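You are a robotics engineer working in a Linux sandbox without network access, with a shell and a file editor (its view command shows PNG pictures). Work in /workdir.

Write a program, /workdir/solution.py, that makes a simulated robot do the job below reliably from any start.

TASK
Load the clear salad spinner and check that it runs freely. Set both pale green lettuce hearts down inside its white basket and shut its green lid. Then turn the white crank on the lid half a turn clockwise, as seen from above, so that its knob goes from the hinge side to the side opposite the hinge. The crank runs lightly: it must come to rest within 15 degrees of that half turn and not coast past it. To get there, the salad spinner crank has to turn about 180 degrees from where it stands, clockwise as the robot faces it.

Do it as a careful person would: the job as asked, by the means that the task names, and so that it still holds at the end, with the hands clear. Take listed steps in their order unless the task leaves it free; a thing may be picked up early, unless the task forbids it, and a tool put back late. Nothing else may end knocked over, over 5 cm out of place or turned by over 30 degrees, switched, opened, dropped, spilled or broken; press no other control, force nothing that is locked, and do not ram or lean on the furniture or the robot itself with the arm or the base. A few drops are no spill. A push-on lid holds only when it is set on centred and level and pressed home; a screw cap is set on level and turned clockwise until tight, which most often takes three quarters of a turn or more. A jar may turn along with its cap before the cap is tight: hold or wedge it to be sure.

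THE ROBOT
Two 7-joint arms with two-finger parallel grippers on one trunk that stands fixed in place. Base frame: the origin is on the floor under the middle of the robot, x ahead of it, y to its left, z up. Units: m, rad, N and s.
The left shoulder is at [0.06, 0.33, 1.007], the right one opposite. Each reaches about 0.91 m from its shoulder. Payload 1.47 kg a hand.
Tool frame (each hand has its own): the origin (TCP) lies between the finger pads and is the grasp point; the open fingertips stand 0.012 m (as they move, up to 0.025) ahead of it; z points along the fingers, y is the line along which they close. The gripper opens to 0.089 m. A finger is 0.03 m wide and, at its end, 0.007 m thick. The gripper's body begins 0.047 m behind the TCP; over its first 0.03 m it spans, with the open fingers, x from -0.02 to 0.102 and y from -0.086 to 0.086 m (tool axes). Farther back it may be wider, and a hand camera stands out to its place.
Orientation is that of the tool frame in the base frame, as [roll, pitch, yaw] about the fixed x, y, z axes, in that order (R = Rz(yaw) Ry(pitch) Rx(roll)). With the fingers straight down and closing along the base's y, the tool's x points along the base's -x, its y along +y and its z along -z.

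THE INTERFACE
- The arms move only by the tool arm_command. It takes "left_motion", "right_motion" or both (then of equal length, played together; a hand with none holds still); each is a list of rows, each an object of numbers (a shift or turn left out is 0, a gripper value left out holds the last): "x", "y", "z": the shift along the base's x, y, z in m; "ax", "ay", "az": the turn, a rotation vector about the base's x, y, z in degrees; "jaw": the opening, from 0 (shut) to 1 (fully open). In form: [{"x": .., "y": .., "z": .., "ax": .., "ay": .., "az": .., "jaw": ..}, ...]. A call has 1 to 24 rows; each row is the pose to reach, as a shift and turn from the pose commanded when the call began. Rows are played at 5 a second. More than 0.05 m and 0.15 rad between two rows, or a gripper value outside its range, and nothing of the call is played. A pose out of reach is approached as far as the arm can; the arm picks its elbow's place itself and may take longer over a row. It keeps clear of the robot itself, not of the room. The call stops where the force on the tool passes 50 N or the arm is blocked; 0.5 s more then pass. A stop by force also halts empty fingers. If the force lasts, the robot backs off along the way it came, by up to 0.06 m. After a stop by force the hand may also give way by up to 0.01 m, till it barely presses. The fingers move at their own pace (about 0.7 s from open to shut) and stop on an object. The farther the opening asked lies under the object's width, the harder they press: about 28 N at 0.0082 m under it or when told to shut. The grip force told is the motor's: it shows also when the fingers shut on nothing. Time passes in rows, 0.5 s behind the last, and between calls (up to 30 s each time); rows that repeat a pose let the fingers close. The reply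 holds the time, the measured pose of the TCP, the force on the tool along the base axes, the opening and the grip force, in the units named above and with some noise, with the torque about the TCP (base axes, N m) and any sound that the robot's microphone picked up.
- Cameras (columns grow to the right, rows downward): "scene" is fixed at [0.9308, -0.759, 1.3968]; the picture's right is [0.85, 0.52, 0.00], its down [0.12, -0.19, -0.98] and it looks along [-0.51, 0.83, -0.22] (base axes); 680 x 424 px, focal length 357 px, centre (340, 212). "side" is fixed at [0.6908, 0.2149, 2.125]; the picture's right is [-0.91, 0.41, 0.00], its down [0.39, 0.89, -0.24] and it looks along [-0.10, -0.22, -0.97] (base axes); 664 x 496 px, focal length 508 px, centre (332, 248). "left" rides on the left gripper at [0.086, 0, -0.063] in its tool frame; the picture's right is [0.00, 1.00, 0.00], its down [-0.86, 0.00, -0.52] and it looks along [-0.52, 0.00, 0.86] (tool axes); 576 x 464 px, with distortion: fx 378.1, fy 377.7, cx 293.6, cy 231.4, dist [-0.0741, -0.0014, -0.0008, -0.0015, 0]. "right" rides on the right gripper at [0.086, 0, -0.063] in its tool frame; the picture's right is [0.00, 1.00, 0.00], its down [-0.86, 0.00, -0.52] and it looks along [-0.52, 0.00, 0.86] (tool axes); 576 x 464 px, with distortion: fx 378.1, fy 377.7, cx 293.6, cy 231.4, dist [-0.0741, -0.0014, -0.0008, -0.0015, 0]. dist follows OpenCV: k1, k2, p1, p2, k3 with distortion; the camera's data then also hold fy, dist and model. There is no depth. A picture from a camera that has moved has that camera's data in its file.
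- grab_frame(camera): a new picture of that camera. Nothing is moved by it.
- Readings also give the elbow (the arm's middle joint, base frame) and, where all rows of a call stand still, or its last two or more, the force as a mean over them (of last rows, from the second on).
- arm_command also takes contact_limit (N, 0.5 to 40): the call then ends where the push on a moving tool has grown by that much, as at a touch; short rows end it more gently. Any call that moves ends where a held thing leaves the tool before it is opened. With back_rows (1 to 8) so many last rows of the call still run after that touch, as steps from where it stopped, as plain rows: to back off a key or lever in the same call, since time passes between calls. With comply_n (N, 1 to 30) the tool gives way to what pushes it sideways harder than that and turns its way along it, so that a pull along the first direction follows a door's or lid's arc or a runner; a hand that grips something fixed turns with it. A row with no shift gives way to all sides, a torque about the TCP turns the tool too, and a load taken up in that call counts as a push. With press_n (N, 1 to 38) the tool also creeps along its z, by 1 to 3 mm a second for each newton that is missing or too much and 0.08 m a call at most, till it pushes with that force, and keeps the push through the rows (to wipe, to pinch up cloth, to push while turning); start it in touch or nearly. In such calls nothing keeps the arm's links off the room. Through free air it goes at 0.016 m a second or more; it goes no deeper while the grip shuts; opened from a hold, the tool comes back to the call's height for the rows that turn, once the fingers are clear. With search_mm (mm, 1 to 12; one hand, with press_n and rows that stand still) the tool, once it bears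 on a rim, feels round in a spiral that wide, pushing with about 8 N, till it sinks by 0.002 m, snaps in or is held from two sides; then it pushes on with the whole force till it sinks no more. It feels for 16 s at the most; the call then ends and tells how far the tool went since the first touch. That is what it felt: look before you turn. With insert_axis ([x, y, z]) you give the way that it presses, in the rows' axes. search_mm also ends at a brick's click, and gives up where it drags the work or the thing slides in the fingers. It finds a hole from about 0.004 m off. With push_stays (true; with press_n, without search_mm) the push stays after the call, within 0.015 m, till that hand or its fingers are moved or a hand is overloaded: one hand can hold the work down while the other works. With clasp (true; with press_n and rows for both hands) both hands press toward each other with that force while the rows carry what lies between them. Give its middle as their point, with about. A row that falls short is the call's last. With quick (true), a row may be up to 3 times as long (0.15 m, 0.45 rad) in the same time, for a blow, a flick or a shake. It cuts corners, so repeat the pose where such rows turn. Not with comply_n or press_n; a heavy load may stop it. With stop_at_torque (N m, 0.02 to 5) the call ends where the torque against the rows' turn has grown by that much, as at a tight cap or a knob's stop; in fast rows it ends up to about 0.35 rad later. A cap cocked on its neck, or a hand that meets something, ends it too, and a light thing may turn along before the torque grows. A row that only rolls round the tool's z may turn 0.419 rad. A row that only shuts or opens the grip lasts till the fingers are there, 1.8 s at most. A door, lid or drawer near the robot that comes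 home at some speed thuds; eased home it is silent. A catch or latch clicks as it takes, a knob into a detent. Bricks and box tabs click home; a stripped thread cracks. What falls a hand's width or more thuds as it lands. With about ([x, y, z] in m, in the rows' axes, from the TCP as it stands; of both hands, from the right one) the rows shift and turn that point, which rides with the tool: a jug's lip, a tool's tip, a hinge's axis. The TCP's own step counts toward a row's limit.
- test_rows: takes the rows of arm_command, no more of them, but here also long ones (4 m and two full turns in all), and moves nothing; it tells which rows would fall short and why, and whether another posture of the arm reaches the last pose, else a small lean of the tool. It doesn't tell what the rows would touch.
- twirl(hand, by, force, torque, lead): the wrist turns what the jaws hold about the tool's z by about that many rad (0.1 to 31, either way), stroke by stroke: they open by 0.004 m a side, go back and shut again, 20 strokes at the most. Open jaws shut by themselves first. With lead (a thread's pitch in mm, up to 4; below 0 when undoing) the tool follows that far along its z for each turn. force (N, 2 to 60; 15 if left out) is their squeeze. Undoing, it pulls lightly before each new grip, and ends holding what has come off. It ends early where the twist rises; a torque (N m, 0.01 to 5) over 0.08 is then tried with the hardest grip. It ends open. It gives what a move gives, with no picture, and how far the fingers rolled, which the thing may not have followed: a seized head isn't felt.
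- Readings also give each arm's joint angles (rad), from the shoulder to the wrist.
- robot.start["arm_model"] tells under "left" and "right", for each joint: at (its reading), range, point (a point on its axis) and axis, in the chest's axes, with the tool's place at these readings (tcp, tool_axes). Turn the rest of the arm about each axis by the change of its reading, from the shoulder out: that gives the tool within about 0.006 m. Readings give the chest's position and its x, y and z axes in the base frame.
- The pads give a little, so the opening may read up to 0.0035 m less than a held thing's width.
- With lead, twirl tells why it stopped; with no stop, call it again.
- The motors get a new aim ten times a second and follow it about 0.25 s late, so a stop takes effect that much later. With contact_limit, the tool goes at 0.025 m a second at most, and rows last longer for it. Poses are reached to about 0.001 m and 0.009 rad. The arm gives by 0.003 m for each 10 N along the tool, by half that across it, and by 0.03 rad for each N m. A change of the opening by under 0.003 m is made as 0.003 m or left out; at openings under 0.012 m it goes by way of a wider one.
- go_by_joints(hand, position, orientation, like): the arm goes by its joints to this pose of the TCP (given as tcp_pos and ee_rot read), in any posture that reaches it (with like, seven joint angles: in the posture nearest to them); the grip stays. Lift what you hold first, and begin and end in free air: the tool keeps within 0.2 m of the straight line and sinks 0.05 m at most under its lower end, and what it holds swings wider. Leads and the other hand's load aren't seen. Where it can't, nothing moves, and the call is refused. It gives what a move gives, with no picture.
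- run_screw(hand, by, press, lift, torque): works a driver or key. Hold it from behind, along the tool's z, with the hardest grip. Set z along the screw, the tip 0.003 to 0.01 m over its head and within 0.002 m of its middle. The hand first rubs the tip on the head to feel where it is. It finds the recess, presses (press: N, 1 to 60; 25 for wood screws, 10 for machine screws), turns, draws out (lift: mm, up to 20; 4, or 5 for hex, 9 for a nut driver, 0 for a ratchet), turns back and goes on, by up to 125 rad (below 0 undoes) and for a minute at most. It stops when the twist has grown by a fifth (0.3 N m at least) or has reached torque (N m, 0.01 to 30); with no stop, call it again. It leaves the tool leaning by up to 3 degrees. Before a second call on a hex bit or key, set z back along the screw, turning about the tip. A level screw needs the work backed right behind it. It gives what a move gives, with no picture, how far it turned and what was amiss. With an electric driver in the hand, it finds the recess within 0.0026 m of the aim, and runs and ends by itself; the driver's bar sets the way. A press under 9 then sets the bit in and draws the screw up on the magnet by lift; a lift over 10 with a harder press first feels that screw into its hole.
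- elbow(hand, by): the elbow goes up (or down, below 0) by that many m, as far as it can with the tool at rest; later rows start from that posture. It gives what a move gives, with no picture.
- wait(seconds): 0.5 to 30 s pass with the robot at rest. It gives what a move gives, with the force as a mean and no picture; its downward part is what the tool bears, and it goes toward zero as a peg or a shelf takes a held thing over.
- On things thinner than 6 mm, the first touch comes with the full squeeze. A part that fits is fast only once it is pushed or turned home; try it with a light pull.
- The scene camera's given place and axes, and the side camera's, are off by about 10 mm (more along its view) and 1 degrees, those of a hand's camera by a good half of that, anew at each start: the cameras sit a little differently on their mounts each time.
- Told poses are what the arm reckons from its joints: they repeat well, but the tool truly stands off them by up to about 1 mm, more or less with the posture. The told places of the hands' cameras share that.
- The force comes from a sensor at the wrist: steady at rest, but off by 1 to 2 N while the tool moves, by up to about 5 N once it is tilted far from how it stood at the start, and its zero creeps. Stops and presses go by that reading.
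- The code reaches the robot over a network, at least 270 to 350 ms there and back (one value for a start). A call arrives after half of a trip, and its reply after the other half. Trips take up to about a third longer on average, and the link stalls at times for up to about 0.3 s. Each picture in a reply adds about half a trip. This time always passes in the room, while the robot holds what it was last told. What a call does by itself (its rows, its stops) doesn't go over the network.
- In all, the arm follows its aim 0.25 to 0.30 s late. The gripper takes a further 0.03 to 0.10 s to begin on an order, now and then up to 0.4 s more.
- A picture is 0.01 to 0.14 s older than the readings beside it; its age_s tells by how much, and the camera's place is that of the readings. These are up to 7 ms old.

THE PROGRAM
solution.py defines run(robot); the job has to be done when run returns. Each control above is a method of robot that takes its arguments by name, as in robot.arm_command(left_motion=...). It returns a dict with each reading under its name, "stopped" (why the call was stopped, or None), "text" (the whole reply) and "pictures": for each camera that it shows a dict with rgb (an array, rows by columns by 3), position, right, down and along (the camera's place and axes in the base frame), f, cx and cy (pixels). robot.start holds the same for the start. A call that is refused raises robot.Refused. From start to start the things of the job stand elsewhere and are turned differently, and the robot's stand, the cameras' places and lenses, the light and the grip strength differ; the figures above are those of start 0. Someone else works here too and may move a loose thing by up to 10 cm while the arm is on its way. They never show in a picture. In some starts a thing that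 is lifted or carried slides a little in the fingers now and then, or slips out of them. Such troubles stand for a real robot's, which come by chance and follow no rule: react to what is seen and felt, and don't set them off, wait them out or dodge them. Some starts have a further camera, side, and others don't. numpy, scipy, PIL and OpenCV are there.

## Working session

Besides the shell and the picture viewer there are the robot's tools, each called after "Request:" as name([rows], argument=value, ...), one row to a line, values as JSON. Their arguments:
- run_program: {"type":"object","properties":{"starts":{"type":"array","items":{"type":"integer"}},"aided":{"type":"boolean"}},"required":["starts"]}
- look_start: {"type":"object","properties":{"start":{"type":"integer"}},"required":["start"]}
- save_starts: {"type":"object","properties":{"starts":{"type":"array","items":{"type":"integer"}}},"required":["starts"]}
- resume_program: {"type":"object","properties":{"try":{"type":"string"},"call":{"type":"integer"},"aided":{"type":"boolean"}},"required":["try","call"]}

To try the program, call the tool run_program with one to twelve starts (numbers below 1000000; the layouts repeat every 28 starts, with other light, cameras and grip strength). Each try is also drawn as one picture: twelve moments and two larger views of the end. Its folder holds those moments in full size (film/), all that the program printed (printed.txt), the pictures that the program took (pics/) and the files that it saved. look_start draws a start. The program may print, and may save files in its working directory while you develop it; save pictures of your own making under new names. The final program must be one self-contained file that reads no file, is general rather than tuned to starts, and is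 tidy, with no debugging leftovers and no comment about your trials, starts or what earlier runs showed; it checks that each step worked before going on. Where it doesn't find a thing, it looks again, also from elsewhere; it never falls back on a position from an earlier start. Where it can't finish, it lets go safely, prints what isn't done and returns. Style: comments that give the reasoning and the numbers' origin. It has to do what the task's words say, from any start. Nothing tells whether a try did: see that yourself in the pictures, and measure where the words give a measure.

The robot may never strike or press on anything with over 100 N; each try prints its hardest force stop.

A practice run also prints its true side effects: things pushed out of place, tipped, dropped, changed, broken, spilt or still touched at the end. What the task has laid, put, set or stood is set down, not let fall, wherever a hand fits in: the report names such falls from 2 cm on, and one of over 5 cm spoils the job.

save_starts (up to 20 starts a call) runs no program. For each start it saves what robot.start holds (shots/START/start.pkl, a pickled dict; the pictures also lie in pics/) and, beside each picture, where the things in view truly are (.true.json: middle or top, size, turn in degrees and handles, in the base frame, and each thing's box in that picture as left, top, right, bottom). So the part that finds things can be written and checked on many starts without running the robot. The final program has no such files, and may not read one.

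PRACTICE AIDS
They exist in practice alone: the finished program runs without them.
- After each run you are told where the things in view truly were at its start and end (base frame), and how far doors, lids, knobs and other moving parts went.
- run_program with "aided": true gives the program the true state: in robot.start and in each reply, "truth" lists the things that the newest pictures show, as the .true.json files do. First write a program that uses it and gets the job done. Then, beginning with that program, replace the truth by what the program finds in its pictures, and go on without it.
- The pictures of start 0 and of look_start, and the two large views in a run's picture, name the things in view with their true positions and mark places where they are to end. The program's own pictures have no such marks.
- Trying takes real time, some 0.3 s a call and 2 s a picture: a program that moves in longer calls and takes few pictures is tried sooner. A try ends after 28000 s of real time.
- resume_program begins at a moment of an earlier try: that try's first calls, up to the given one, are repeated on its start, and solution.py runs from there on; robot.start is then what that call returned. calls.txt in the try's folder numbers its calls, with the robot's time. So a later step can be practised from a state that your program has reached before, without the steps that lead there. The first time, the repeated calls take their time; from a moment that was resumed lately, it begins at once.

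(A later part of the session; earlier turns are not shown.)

```bash
cd /workdir; python3 -c "
import pickle, json, numpy as np
for s in range(40):
    d=pickle.load(open(f'shots/{s}/start.pkl','rb'))
    t=json.load(open(f'shots/{s}/pics/000_scene.true.json'))['things']
    print('==',s,list(d['pictures'])[3:], d['left_tcp_pos'], d['right_tcp_pos'], d['chest position'][2], 'scene',d['pictures']['scene']['position'])
    for x in t:
        if 'lettuce' in x['name']: print('   L',x['centre'],x['size'],x['yaw'],x.get('tilt'),x['foot_top_z'])
        elif 'basket' in x['name']: print('   B',{k:v for k,v in x.items() if k!='box'})
        elif 'lid' in x['name']: print('   ',x['name'][14:],x['handles'],x['axis'],x['pivot'],x['now'])
        elif 'crank' in x['name']: print('   crank',x['now']) if x['now']!=-90 else None
        else: print(x)
"
```

```text
== 0 ['side'] [0.3268, 0.3306, 1.229] [0.3275, -0.3307, 1.2299] 1.007 scene [ 0.9308 -0.759   1.3968]
   L [0.534, 0.386, 0.932] [0.085, 0.05, 0.046] -85.0 7 [0.904, 0.96]
   B {'name': 'salad spinner basket inside', 'top': [0.65, -0.05, 0.926], 'size': [0.15, 0.15], 'yaw': -90.0}
   L [0.631, -0.226, 0.93] [0.085, 0.05, 0.046] 162.0 15 [0.901, 0.959]
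    lid [[0.782, -0.05, 1.306]] [0.0, 1.0, 0.0] [0.778, -0.05, 1.04] 90.0
== 1 ['side'] [0.4337, 0.3299, 1.2295] [0.3272, -0.3299, 1.2295] 1.0071 scene [1.2483 0.5417 1.3964]
   L [0.628, 0.28, 0.932] [0.085, 0.05, 0.046] -138.0 7 [0.904, 0.96]
   B {'name': 'salad spinner basket inside', 'top': [0.65, -0.05, 0.926], 'size': [0.15, 0.15], 'yaw': -90.0}
   L [0.631, -0.443, 0.93] [0.085, 0.05, 0.046] -150.0 15 [0.901, 0.959]
    lid [[0.782, -0.05, 1.306]] [0.0, 1.0, 0.0] [0.778, -0.05, 1.04] 90.0
== 2 ['side'] [0.3267, 0.3296, 1.2298] [0.3269, -0.3298, 1.2295] 1.007 scene [0.7155 1.2167 1.6499]
   L [0.579, 0.345, 0.932] [0.085, 0.05, 0.046] -90.0 7 [0.904, 0.96]
   B {'name': 'salad spinner basket inside', 'top': [0.65, 0.05, 0.926], 'size': [0.15, 0.15], 'yaw': -90.0}
   L [0.657, -0.306, 0.93] [0.085, 0.05, 0.046] 2.0 15 [0.901, 0.959]
    lid [[0.782, 0.05, 1.306]] [0.0, 1.0, 0.0] [0.778, 0.05, 1.04] 90.0
== 3 ['side'] [0.3272, 0.3304, 1.2298] [0.3269, -0.3301, 1.2297] 1.007 scene [-0.004   0.9984  1.5507]
   L [0.376, 0.557, 0.932] [0.085, 0.05, 0.046] 26.0 7 [0.904, 0.96]
   B {'name': 'salad spinner basket inside', 'top': [0.495, 0.424, 0.926], 'size': [0.15, 0.15], 'yaw': -45.0}
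   L [0.684, 0.123, 0.93] [0.085, 0.05, 0.046] 27.0 15 [0.901, 0.959]
    lid [[0.588, 0.518, 1.306]] [-0.71, 0.71, 0.0] [0.585, 0.515, 1.04] 90.0
   B {'name': 'salad spinner basket', 'centre': [0.495, 0.424, 0.958], 'moves': 'turns', 'axis': [0.0, 0.0, -1.0], 'pivot': [0.495, 0.424, 0.92], 'now': -0.0, 'shut_open': [0.0, 360.0]}
{'name': 'salad spinner', 'centre': [0.499, 0.429, 0.975], 'size': [0.244, 0.256, 0.13], 'yaw': -45.0, 'tilt': 0, 'foot_top_z': [0.91, 1.04], 'box': [281, 257, 392, 355]}
== 4 ['side'] [0.4337, 0.3298, 1.2296] [0.3273, -0.33, 1.2289] 1.0069 scene [1.1947 1.452  1.7612]
   L [0.643, 0.357, 0.932] [0.085, 0.05, 0.046] -23.0 7 [0.904, 0.96]
   B {'name': 'salad spinner basket inside', 'top': [0.65, 0.0, 0.926], 'size': [0.15, 0.15], 'yaw': -90.0}
   L [0.532, -0.425, 0.93] [0.085, 0.05, 0.046] 130.0 15 [0.901, 0.959]
    lid [[0.782, 0.0, 1.306]] [0.0, 1.0, 0.0] [0.778, 0.0, 1.04] 90.0
== 5 ['side'] [0.3274, 0.3306, 1.2294] [0.3267, -0.3296, 1.229] 1.0069 scene [0.6798 0.878  1.5293]
   L [0.517, 0.352, 0.932] [0.085, 0.05, 0.046] -144.0 7 [0.904, 0.96]
   B {'name': 'salad spinner basket inside', 'top': [0.65, 0.05, 0.926], 'size': [0.15, 0.15], 'yaw': -90.0}
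   L [0.583, -0.331, 0.93] [0.085, 0.05, 0.046] -40.0 15 [0.901, 0.959]
    lid [[0.782, 0.05, 1.306]] [0.0, 1.0, 0.0] [0.778, 0.05, 1.04] 90.0
== 6 ['side'] [0.4338, 0.3301, 1.2288] [0.3268, -0.33, 1.2295] 1.0068 scene [0.7059 0.8352 1.4165]
   L [0.691, 0.28, 0.932] [0.085, 0.05, 0.046] -46.0 7 [0.904, 0.96]
   B {'name': 'salad spinner basket inside', 'top': [0.65, 0.0, 0.926], 'size': [0.15, 0.15], 'yaw': -90.0}
   L [0.547, -0.395, 0.93] [0.085, 0.05, 0.046] 172.0 15 [0.901, 0.959]
    lid [[0.782, 0.0, 1.306]] [0.0, 1.0, 0.0] [0.778, 0.0, 1.04] 90.0
== 7 ['side'] [0.3271, 0.3302, 1.2294] [0.3273, -0.3302, 1.2291] 1.0069 scene [ 1.1781 -0.6513  1.5099]
   L [0.694, 0.339, 0.932] [0.085, 0.05, 0.046] -10.0 7 [0.904, 0.96]
   B {'name': 'salad spinner basket inside', 'top': [0.65, -0.1, 0.926], 'size': [0.15, 0.15], 'yaw': -90.0}
   L [0.558, -0.368, 0.93] [0.085, 0.05, 0.046] 138.0 15 [0.901, 0.959]
    lid [[0.782, -0.1, 1.306]] [0.0, 1.0, 0.0] [0.778, -0.1, 1.04] 90.0
== 8 ['side'] [0.3272, 0.3305, 1.2298] [0.3268, -0.3303, 1.2295] 1.0069 scene [1.0782 0.8226 1.4368]
   L [0.618, 0.408, 0.932] [0.085, 0.05, 0.046] -4.0 7 [0.904, 0.96]
   B {'name': 'salad spinner basket inside', 'top': [0.65, 0.05, 0.926], 'size': [0.15, 0.15], 'yaw': -90.0}
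   L [0.73, -0.423, 0.93] [0.085, 0.05, 0.046] 86.0 15 [0.901, 0.959]
    lid [[0.782, 0.05, 1.306]] [0.0, 1.0, 0.0] [0.778, 0.05, 1.04] 90.0
== 9 ['side'] [0.434, 0.3309, 1.2293] [0.3271, -0.3301, 1.2291] 1.0069 scene [1.1853 1.3827 1.7932]
   L [0.661, 0.248, 0.932] [0.085, 0.05, 0.046] 12.0 7 [0.904, 0.96]
   B {'name': 'salad spinner basket inside', 'top': [0.65, 0.0, 0.926], 'size': [0.15, 0.15], 'yaw': -90.0}
   L [0.578, -0.458, 0.93] [0.085, 0.05, 0.046] 141.0 15 [0.901, 0.959]
    lid [[0.782, 0.0, 1.306]] [0.0, 1.0, 0.0] [0.778, 0.0, 1.04] 90.0
== 10 ['side'] [0.3263, 0.3306, 1.2298] [0.3269, -0.3307, 1.2288] 1.0071 scene [0.6867 0.8639 1.6007]
   L [0.648, 0.375, 0.932] [0.085, 0.05, 0.046] 153.0 7 [0.904, 0.96]
   B {'name': 'salad spinner basket inside', 'top': [0.65, 0.05, 0.926], 'size': [0.15, 0.15], 'yaw': -90.0}
   L [0.562, -0.215, 0.93] [0.085, 0.05, 0.046] -25.0 15 [0.901, 0.959]
    lid [[0.782, 0.05, 1.306]] [0.0, 1.0, 0.0] [0.778, 0.05, 1.04] 90.0
== 11 ['side'] [0.4339, 0.3301, 1.2291] [0.3272, -0.3296, 1.2292] 1.007 scene [ 1.2501 -0.5379  1.5454]
   L [0.582, 0.491, 0.932] [0.085, 0.05, 0.046] -110.0 7 [0.904, 0.96]
   B {'name': 'salad spinner basket inside', 'top': [0.65, 0.05, 0.926], 'size': [0.15, 0.15], 'yaw': -90.0}
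   L [0.534, -0.342, 0.93] [0.085, 0.05, 0.046] 67.0 15 [0.901, 0.959]
    lid [[0.782, 0.05, 1.306]] [0.0, 1.0, 0.0] [0.778, 0.05, 1.04] 90.0
   B {'name': 'salad spinner basket', 'centre': [0.65, 0.05, 0.958], 'moves': 'turns', 'axis': [0.0, 0.0, -1.0], 'pivot': [0.65, 0.05, 0.92], 'now': -0.0, 'shut_open': [0.0, 360.0]}
{'name': 'salad spinner', 'centre': [0.656, 0.05, 0.975], 'size': [0.244, 0.256, 0.13], 'yaw': -90.0, 'tilt': 0, 'foot_top_z': [0.91, 1.04], 'box': [334, 272, 442, 373]}
== 12 ['side'] [0.3272, 0.33, 1.2295] [0.3275, -0.3298, 1.2297] 1.007 scene [0.5859 1.6056 1.8163]
   L [0.664, 0.388, 0.932] [0.085, 0.05, 0.046] 170.0 7 [0.904, 0.96]
   B {'name': 'salad spinner basket inside', 'top': [0.65, 0.0, 0.926], 'size': [0.15, 0.15], 'yaw': -90.0}
   L [0.641, -0.485, 0.93] [0.085, 0.05, 0.046] 119.0 15 [0.901, 0.959]
    lid [[0.782, 0.0, 1.306]] [0.0, 1.0, 0.0] [0.778, 0.0, 1.04] 90.0
== 13 ['side'] [0.3269, 0.3303, 1.2291] [0.3271, -0.331, 1.2289] 1.0068 scene [0.7783 1.1169 1.6612]
   L [0.551, 0.206, 0.932] [0.085, 0.05, 0.046] 140.0 7 [0.904, 0.96]
   B {'name': 'salad spinner basket inside', 'top': [0.65, 0.0, 0.926], 'size': [0.15, 0.15], 'yaw': -90.0}
   L [0.598, -0.48, 0.93] [0.085, 0.05, 0.046] 72.0 15 [0.901, 0.959]
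    lid [[0.782, 0.0, 1.306]] [0.0, 1.0, 0.0] [0.778, 0.0, 1.04] 90.0
== 14 ['side'] [0.3277, 0.3308, 1.2291] [0.3274, -0.3298, 1.2295] 1.007 scene [1.187  1.3373 1.8848]
   L [0.662, 0.244, 0.932] [0.085, 0.05, 0.046] 105.0 7 [0.904, 0.96]
   B {'name': 'salad spinner basket inside', 'top': [0.65, 0.0, 0.926], 'size': [0.15, 0.15], 'yaw': -90.0}
   L [0.537, -0.448, 0.93] [0.085, 0.05, 0.046] -83.0 15 [0.901, 0.959]
    lid [[0.782, 0.0, 1.306]] [0.0, 1.0, 0.0] [0.778, 0.0, 1.04] 90.0
== 15 ['side'] [0.3272, 0.3303, 1.2296] [0.327, -0.3298, 1.2295] 1.0069 scene [0.947  1.1361 1.6805]
   L [0.518, 0.346, 0.932] [0.085, 0.05, 0.046] -132.0 7 [0.904, 0.96]
   B {'name': 'salad spinner basket inside', 'top': [0.65, -0.05, 0.926], 'size': [0.15, 0.15], 'yaw': -90.0}
   L [0.612, -0.398, 0.93] [0.085, 0.05, 0.046] -3.0 15 [0.901, 0.959]
    lid [[0.782, -0.05, 1.306]] [0.0, 1.0, 0.0] [0.778, -0.05, 1.04] 90.0
== 16 ['side'] [0.3264, 0.3301, 1.2297] [0.3268, -0.33, 1.2295] 1.0068 scene [1.1726 0.5483 1.5688]
   L [0.611, 0.194, 0.932] [0.085, 0.05, 0.046] -137.0 7 [0.904, 0.96]
   B {'name': 'salad spinner basket inside', 'top': [0.65, 0.0, 0.926], 'size': [0.15, 0.15], 'yaw': -90.0}
   L [0.61, -0.444, 0.93] [0.085, 0.05, 0.046] 52.0 15 [0.901, 0.959]
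    lid [[0.782, 0.0, 1.306]] [0.0, 1.0, 0.0] [0.778, 0.0, 1.04] 90.0
== 17 ['side'] [0.3269, 0.3303, 1.2295] [0.3273, -0.3295, 1.2283] 1.0073 scene [1.3418 1.4992 1.6859]
   L [0.643, 0.451, 0.932] [0.085, 0.05, 0.046] 155.0 7 [0.904, 0.96]
   B {'name': 'salad spinner basket inside', 'top': [0.65, 0.0, 0.926], 'size': [0.15, 0.15], 'yaw': -90.0}
   L [0.543, -0.344, 0.93] [0.085, 0.05, 0.046] 55.0 15 [0.901, 0.959]
    lid [[0.782, 0.0, 1.306]] [0.0, 1.0, 0.0] [0.778, 0.0, 1.04] 90.0
== 18 ['side'] [0.3268, 0.3303, 1.2297] [0.3271, -0.3301, 1.2296] 1.0071 scene [1.2801 0.624  1.4244]
   L [0.703, 0.396, 0.932] [0.085, 0.05, 0.046] -88.0 7 [0.904, 0.96]
   B {'name': 'salad spinner basket inside', 'top': [0.65, 0.0, 0.926], 'size': [0.15, 0.15], 'yaw': -90.0}
   L [0.589, -0.476, 0.93] [0.085, 0.05, 0.046] -116.0 15 [0.901, 0.959]
    lid [[0.782, 0.0, 1.306]] [0.0, 1.0, 0.0] [0.778, 0.0, 1.04] 90.0
== 19 ['side'] [0.3272, 0.3299, 1.2295] [0.3264, -0.3294, 1.2293] 1.0072 scene [0.7719 0.8744 1.597 ]
   L [0.614, 0.384, 0.932] [0.085, 0.05, 0.046] 61.0 7 [0.904, 0.96]
   B {'name': 'salad spinner basket inside', 'top': [0.65, 0.05, 0.926], 'size': [0.15, 0.15], 'yaw': -90.0}
   L [0.628, -0.389, 0.93] [0.085, 0.05, 0.046] 162.0 15 [0.901, 0.959]
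    lid [[0.782, 0.05, 1.306]] [0.0, 1.0, 0.0] [0.778, 0.05, 1.04] 90.0
== 20 ['side'] [0.3272, 0.3303, 1.2296] [0.3273, -0.3302, 1.2294] 1.007 scene [1.1882 0.2693 1.412 ]
   L [0.701, -0.172, 0.932] [0.085, 0.05, 0.046] 154.0 7 [0.904, 0.96]
   B {'name': 'salad spinner basket inside', 'top': [0.46, -0.46, 0.926], 'size': [0.15, 0.15], 'yaw': -135.0}
   L [0.178, -0.6, 0.93] [0.085, 0.05, 0.046] -100.0 15 [0.901, 0.959]
    lid [[0.553, -0.553, 1.306]] [0.71, 0.71, 0.0] [0.55, -0.55, 1.04] 90.0
   B {'name': 'salad spinner basket', 'centre': [0.46, -0.46, 0.958], 'moves': 'turns', 'axis': [0.0, 0.0, -1.0], 'pivot': [0.46, -0.46, 0.92], 'now': -0.0, 'shut_open': [0.0, 360.0]}
{'name': 'salad spinner', 'centre': [0.464, -0.464, 0.975], 'size': [0.244, 0.256, 0.13], 'yaw': -135.0, 'tilt': 0, 'foot_top_z': [0.91, 1.04], 'box': [134, 245, 245, 326]}
== 21 ['side'] [0.327, 0.3303, 1.2293] [0.3273, -0.3298, 1.2294] 1.0069 scene [1.1975 0.5791 1.4738]
   L [0.685, 0.299, 0.932] [0.085, 0.05, 0.046] 157.0 7 [0.904, 0.96]
   B {'name': 'salad spinner basket inside', 'top': [0.65, 0.0, 0.926], 'size': [0.15, 0.15], 'yaw': -90.0}
   L [0.61, -0.478, 0.93] [0.085, 0.05, 0.046] -25.0 15 [0.901, 0.959]
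    lid [[0.782, 0.0, 1.306]] [0.0, 1.0, 0.0] [0.778, 0.0, 1.04] 90.0
== 22 ['side'] [0.3269, 0.3303, 1.2294] [0.3272, -0.3301, 1.2292] 1.007 scene [0.6567 0.8099 1.6253]
   L [0.674, 0.338, 0.932] [0.085, 0.05, 0.046] -13.0 7 [0.904, 0.96]
   B {'name': 'salad spinner basket inside', 'top': [0.65, 0.0, 0.926], 'size': [0.15, 0.15], 'yaw': -90.0}
   L [0.552, -0.484, 0.93] [0.085, 0.05, 0.046] -88.0 15 [0.901, 0.959]
    lid [[0.782, 0.0, 1.306]] [0.0, 1.0, 0.0] [0.778, 0.0, 1.04] 90.0
== 23 ['side'] [0.433, 0.3296, 1.2289] [0.3273, -0.33, 1.2294] 1.0071 scene [0.8086 0.8135 1.6167]
   L [0.626, 0.318, 0.932] [0.085, 0.05, 0.046] 123.0 7 [0.904, 0.96]
   B {'name': 'salad spinner basket inside', 'top': [0.65, -0.05, 0.926], 'size': [0.15, 0.15], 'yaw': -90.0}
   L [0.698, -0.397, 0.93] [0.085, 0.05, 0.046] 66.0 15 [0.901, 0.959]
    lid [[0.782, -0.05, 1.306]] [0.0, 1.0, 0.0] [0.778, -0.05, 1.04] 90.0
== 24 ['side'] [0.4338, 0.33, 1.2296] [0.3271, -0.3297, 1.2292] 1.0069 scene [1.1625 0.5729 1.5898]
   L [0.656, 0.285, 0.932] [0.085, 0.05, 0.046] -24.0 7 [0.904, 0.96]
   B {'name': 'salad spinner basket inside', 'top': [0.65, 0.0, 0.926], 'size': [0.15, 0.15], 'yaw': -90.0}
   L [0.678, -0.397, 0.93] [0.085, 0.05, 0.046] 142.0 15 [0.901, 0.959]
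    lid [[0.782, 0.0, 1.306]] [0.0, 1.0, 0.0] [0.778, 0.0, 1.04] 90.0
== 25 ['side'] [0.3271, 0.33, 1.2294] [0.3274, -0.33, 1.2293] 1.0071 scene [ 1.2298 -0.6372  1.475 ]
   L [0.675, 0.39, 0.932] [0.085, 0.05, 0.046] 64.0 7 [0.904, 0.96]
   B {'name': 'salad spinner basket inside', 'top': [0.65, -0.05, 0.926], 'size': [0.15, 0.15], 'yaw': -90.0}
   L [0.824, -0.272, 0.93] [0.085, 0.05, 0.046] 9.0 15 [0.901, 0.959]
    lid [[0.782, -0.05, 1.306]] [0.0, 1.0, 0.0] [0.778, -0.05, 1.04] 90.0
== 26 ['side'] [0.3268, 0.3301, 1.23] [0.3272, -0.3307, 1.2292] 1.0069 scene [1.2123 0.9923 1.6956]
   L [0.57, 0.356, 0.932] [0.085, 0.05, 0.046] 102.0 7 [0.904, 0.96]
   B {'name': 'salad spinner basket inside', 'top': [0.65, 0.0, 0.926], 'size': [0.15, 0.15], 'yaw': -90.0}
   L [0.54, -0.332, 0.93] [0.085, 0.05, 0.046] -147.0 15 [0.901, 0.959]
    lid [[0.782, 0.0, 1.306]] [0.0, 1.0, 0.0] [0.778, 0.0, 1.04] 90.0
== 27 ['side'] [0.3271, 0.3301, 1.2299] [0.3266, -0.3304, 1.2299] 1.0069 scene [1.3511 1.4846 1.7291]
   L [0.666, 0.419, 0.932] [0.085, 0.05, 0.046] 61.0 7 [0.904, 0.96]
   B {'name': 'salad spinner basket inside', 'top': [0.7, 0.0, 0.926], 'size': [0.15, 0.15], 'yaw': -90.0}
   L [0.596, -0.466, 0.93] [0.085, 0.05, 0.046] 153.0 15 [0.901, 0.959]
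    lid [[0.832, 0.0, 1.306]] [0.0, 1.0, 0.0] [0.828, 0.0, 1.04] 90.0
== 28 ['side'] [0.3271, 0.3295, 1.2295] [0.3269, -0.3299, 1.2293] 1.0068 scene [ 1.249  -0.4294  1.5613]
   L [0.534, 0.386, 0.932] [0.085, 0.05, 0.046] -85.0 7 [0.904, 0.96]
   B {'name': 'salad spinner basket inside', 'top': [0.65, -0.05, 0.926], 'size': [0.15, 0.15], 'yaw': -90.0}
   L [0.631, -0.226, 0.93] [0.085, 0.05, 0.046] 162.0 15 [0.901, 0.959]
    lid [[0.782, -0.05, 1.306]] [0.0, 1.0, 0.0] [0.778, -0.05, 1.04] 90.0
== 29 ['side'] [0.3269, 0.3302, 1.2298] [0.3278, -0.3295, 1.2301] 1.0068 scene [1.5738 1.1708 1.7636]
   L [0.628, 0.28, 0.932] [0.085, 0.05, 0.046] -138.0 7 [0.904, 0.96]
   B {'name': 'salad spinner basket inside', 'top': [0.65, -0.05, 0.926], 'size': [0.15, 0.15], 'yaw': -90.0}
   L [0.631, -0.443, 0.93] [0.085, 0.05, 0.046] -150.0 15 [0.901, 0.959]
    lid [[0.782, -0.05, 1.306]] [0.0, 1.0, 0.0] [0.778, -0.05, 1.04] 90.0
== 30 ['side'] [0.3272, 0.3306, 1.2293] [0.327, -0.33, 1.2296] 1.0071 scene [0.6644 1.248  1.567 ]
   L [0.579, 0.345, 0.932] [0.085, 0.05, 0.046] -90.0 7 [0.904, 0.96]
   B {'name': 'salad spinner basket inside', 'top': [0.65, 0.05, 0.926], 'size': [0.15, 0.15], 'yaw': -90.0}
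   L [0.657, -0.306, 0.93] [0.085, 0.05, 0.046] 2.0 15 [0.901, 0.959]
    lid [[0.782, 0.05, 1.306]] [0.0, 1.0, 0.0] [0.778, 0.05, 1.04] 90.0
== 31 ['side'] [0.3262, 0.3294, 1.2296] [0.3273, -0.3305, 1.229] 1.007 scene [-0.0935  1.7483  1.7233]
   L [0.376, 0.557, 0.932] [0.085, 0.05, 0.046] 26.0 7 [0.904, 0.96]
   B {'name': 'salad spinner basket inside', 'top': [0.495, 0.424, 0.926], 'size': [0.15, 0.15], 'yaw': -45.0}
   L [0.684, 0.123, 0.93] [0.085, 0.05, 0.046] 27.0 15 [0.901, 0.959]
    lid [[0.588, 0.518, 1.306]] [-0.71, 0.71, 0.0] [0.585, 0.515, 1.04] 90.0
   B {'name': 'salad spinner basket', 'centre': [0.495, 0.424, 0.958], 'moves': 'turns', 'axis': [0.0, 0.0, -1.0], 'pivot': [0.495, 0.424, 0.92], 'now': -0.0, 'shut_open': [0.0, 360.0]}
{'name': 'salad spinner', 'centre': [0.499, 0.429, 0.975], 'size': [0.244, 0.256, 0.13], 'yaw': -45.0, 'tilt': 0, 'foot_top_z': [0.91, 1.04], 'box': [281, 258, 373, 334]}
== 32 ['side'] [0.4338, 0.3299, 1.2297] [0.3274, -0.3299, 1.2292] 1.007 scene [ 1.2571 -0.6526  1.4229]
   L [0.643, 0.357, 0.932] [0.085, 0.05, 0.046] -23.0 7 [0.904, 0.96]
   B {'name': 'salad spinner basket inside', 'top': [0.65, 0.0, 0.926], 'size': [0.15, 0.15], 'yaw': -90.0}
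   L [0.532, -0.425, 0.93] [0.085, 0.05, 0.046] 130.0 15 [0.901, 0.959]
    lid [[0.782, 0.0, 1.306]] [0.0, 1.0, 0.0] [0.778, 0.0, 1.04] 90.0
== 33 ['side'] [0.3276, 0.3303, 1.229] [0.3269, -0.3302, 1.2292] 1.0071 scene [ 0.6741 -0.8925  1.4052]
   L [0.517, 0.352, 0.932] [0.085, 0.05, 0.046] -144.0 7 [0.904, 0.96]
   B {'name': 'salad spinner basket inside', 'top': [0.65, 0.05, 0.926], 'size': [0.15, 0.15], 'yaw': -90.0}
   L [0.583, -0.331, 0.93] [0.085, 0.05, 0.046] -40.0 15 [0.901, 0.959]
    lid [[0.782, 0.05, 1.306]] [0.0, 1.0, 0.0] [0.778, 0.05, 1.04] 90.0
== 34 ['side'] [0.3274, 0.3299, 1.2297] [0.3272, -0.33, 1.2288] 1.0071 scene [0.8835 0.7701 1.4716]
   L [0.691, 0.28, 0.932] [0.085, 0.05, 0.046] -46.0 7 [0.904, 0.96]
   B {'name': 'salad spinner basket inside', 'top': [0.65, 0.0, 0.926], 'size': [0.15, 0.15], 'yaw': -90.0}
   L [0.547, -0.395, 0.93] [0.085, 0.05, 0.046] 172.0 15 [0.901, 0.959]
    lid [[0.782, 0.0, 1.306]] [0.0, 1.0, 0.0] [0.778, 0.0, 1.04] 90.0
== 35 ['side'] [0.3271, 0.3299, 1.2293] [0.3272, -0.3299, 1.2299] 1.0071 scene [ 1.1287 -0.6831  1.5433]
   L [0.694, 0.339, 0.932] [0.085, 0.05, 0.046] -10.0 7 [0.904, 0.96]
   B {'name': 'salad spinner basket inside', 'top': [0.65, -0.1, 0.926], 'size': [0.15, 0.15], 'yaw': -90.0}
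   L [0.558, -0.368, 0.93] [0.085, 0.05, 0.046] 138.0 15 [0.901, 0.959]
    lid [[0.782, -0.1, 1.306]] [0.0, 1.0, 0.0] [0.778, -0.1, 1.04] 90.0
== 36 ['side'] [0.3271, 0.3298, 1.2294] [0.3268, -0.3296, 1.2295] 1.007 scene [1.1672 0.6829 1.6283]
   L [0.618, 0.408, 0.932] [0.085, 0.05, 0.046] -4.0 7 [0.904, 0.96]
   B {'name': 'salad spinner basket inside', 'top': [0.65, 0.05, 0.926], 'size': [0.15, 0.15], 'yaw': -90.0}
   L [0.73, -0.423, 0.93] [0.085, 0.05, 0.046] 86.0 15 [0.901, 0.959]
    lid [[0.782, 0.05, 1.306]] [0.0, 1.0, 0.0] [0.778, 0.05, 1.04] 90.0
== 37 ['side'] [0.3272, 0.33, 1.2296] [0.3269, -0.3301, 1.2292] 1.0072 scene [1.1982 0.4822 1.6216]
   L [0.661, 0.248, 0.932] [0.085, 0.05, 0.046] 12.0 7 [0.904, 0.96]
   B {'name': 'salad spinner basket inside', 'top': [0.65, 0.0, 0.926], 'size': [0.15, 0.15], 'yaw': -90.0}
   L [0.578, -0.458, 0.93] [0.085, 0.05, 0.046] 141.0 15 [0.901, 0.959]
    lid [[0.782, 0.0, 1.306]] [0.0, 1.0, 0.0] [0.778, 0.0, 1.04] 90.0
== 38 ['side'] [0.3271, 0.3302, 1.2296] [0.3268, -0.33, 1.2294] 1.0069 scene [0.6928 0.9074 1.474 ]
   L [0.648, 0.375, 0.932] [0.085, 0.05, 0.046] 153.0 7 [0.904, 0.96]
   B {'name': 'salad spinner basket inside', 'top': [0.65, 0.05, 0.926], 'size': [0.15, 0.15], 'yaw': -90.0}
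   L [0.562, -0.215, 0.93] [0.085, 0.05, 0.046] -25.0 15 [0.901, 0.959]
    lid [[0.782, 0.05, 1.306]] [0.0, 1.0, 0.0] [0.778, 0.05, 1.04] 90.0
== 39 ['side'] [0.3271, 0.3304, 1.2295] [0.3267, -0.3294, 1.2289] 1.007 scene [ 0.6728 -0.8845  1.4129]
   L [0.582, 0.491, 0.932] [0.085, 0.05, 0.046] -110.0 7 [0.904, 0.96]
   B {'name': 'salad spinner basket inside', 'top': [0.65, 0.05, 0.926], 'size': [0.15, 0.15], 'yaw': -90.0}
   L [0.534, -0.342, 0.93] [0.085, 0.05, 0.046] 67.0 15 [0.901, 0.959]
    lid [[0.782, 0.05, 1.306]] [0.0, 1.0, 0.0] [0.778, 0.05, 1.04] 90.0
```

```bash
cd /workdir; mkdir -p dev view; cat > dev/montage.py <<'E'
import pickle, sys, numpy as np, cv2
def load(s): return pickle.load(open(f'/workdir/shots/{s}/start.pkl','rb'))
def mont(imgs, cols, size, labels=None):
    ims=[]
    for i,im in enumerate(imgs):
        im=cv2.resize(im,size,interpolation=cv2.INTER_AREA if im.shape[1]>size[0] else cv2.INTER_CUBIC).copy()
        if labels: cv2.putText(im,str(labels[i]),(5,20),0,0.7,(255,0,255),2)
        ims.append(im)
    while len(ims)%cols: ims.append(np.zeros_like(ims[0]))
    return np.vstack([np.hstack(ims[i:i+cols]) for i in range(0,len(ims),cols)])
if __name__=='__main__':
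    cam=sys.argv[1]; a,b=int(sys.argv[2]),int(sys.argv[3])
    ss=list(range(a,b))
    m=mont([load(s)['pictures'][cam]['rgb'] for s in ss],3,(660,450),ss)
    cv2.imwrite(f'/workdir/view/{cam}_{a}.png',m[...,::-1])
E
python3 dev/montage.py side 0 9; python3 dev/montage.py side 9 18; python3 dev/montage.py side 18 28; python3 dev/montage.py scene 0 9;python3 dev/montage.py scene 9 18;python3 dev/montage.py scene 18 28
```

```text
(no output)
```

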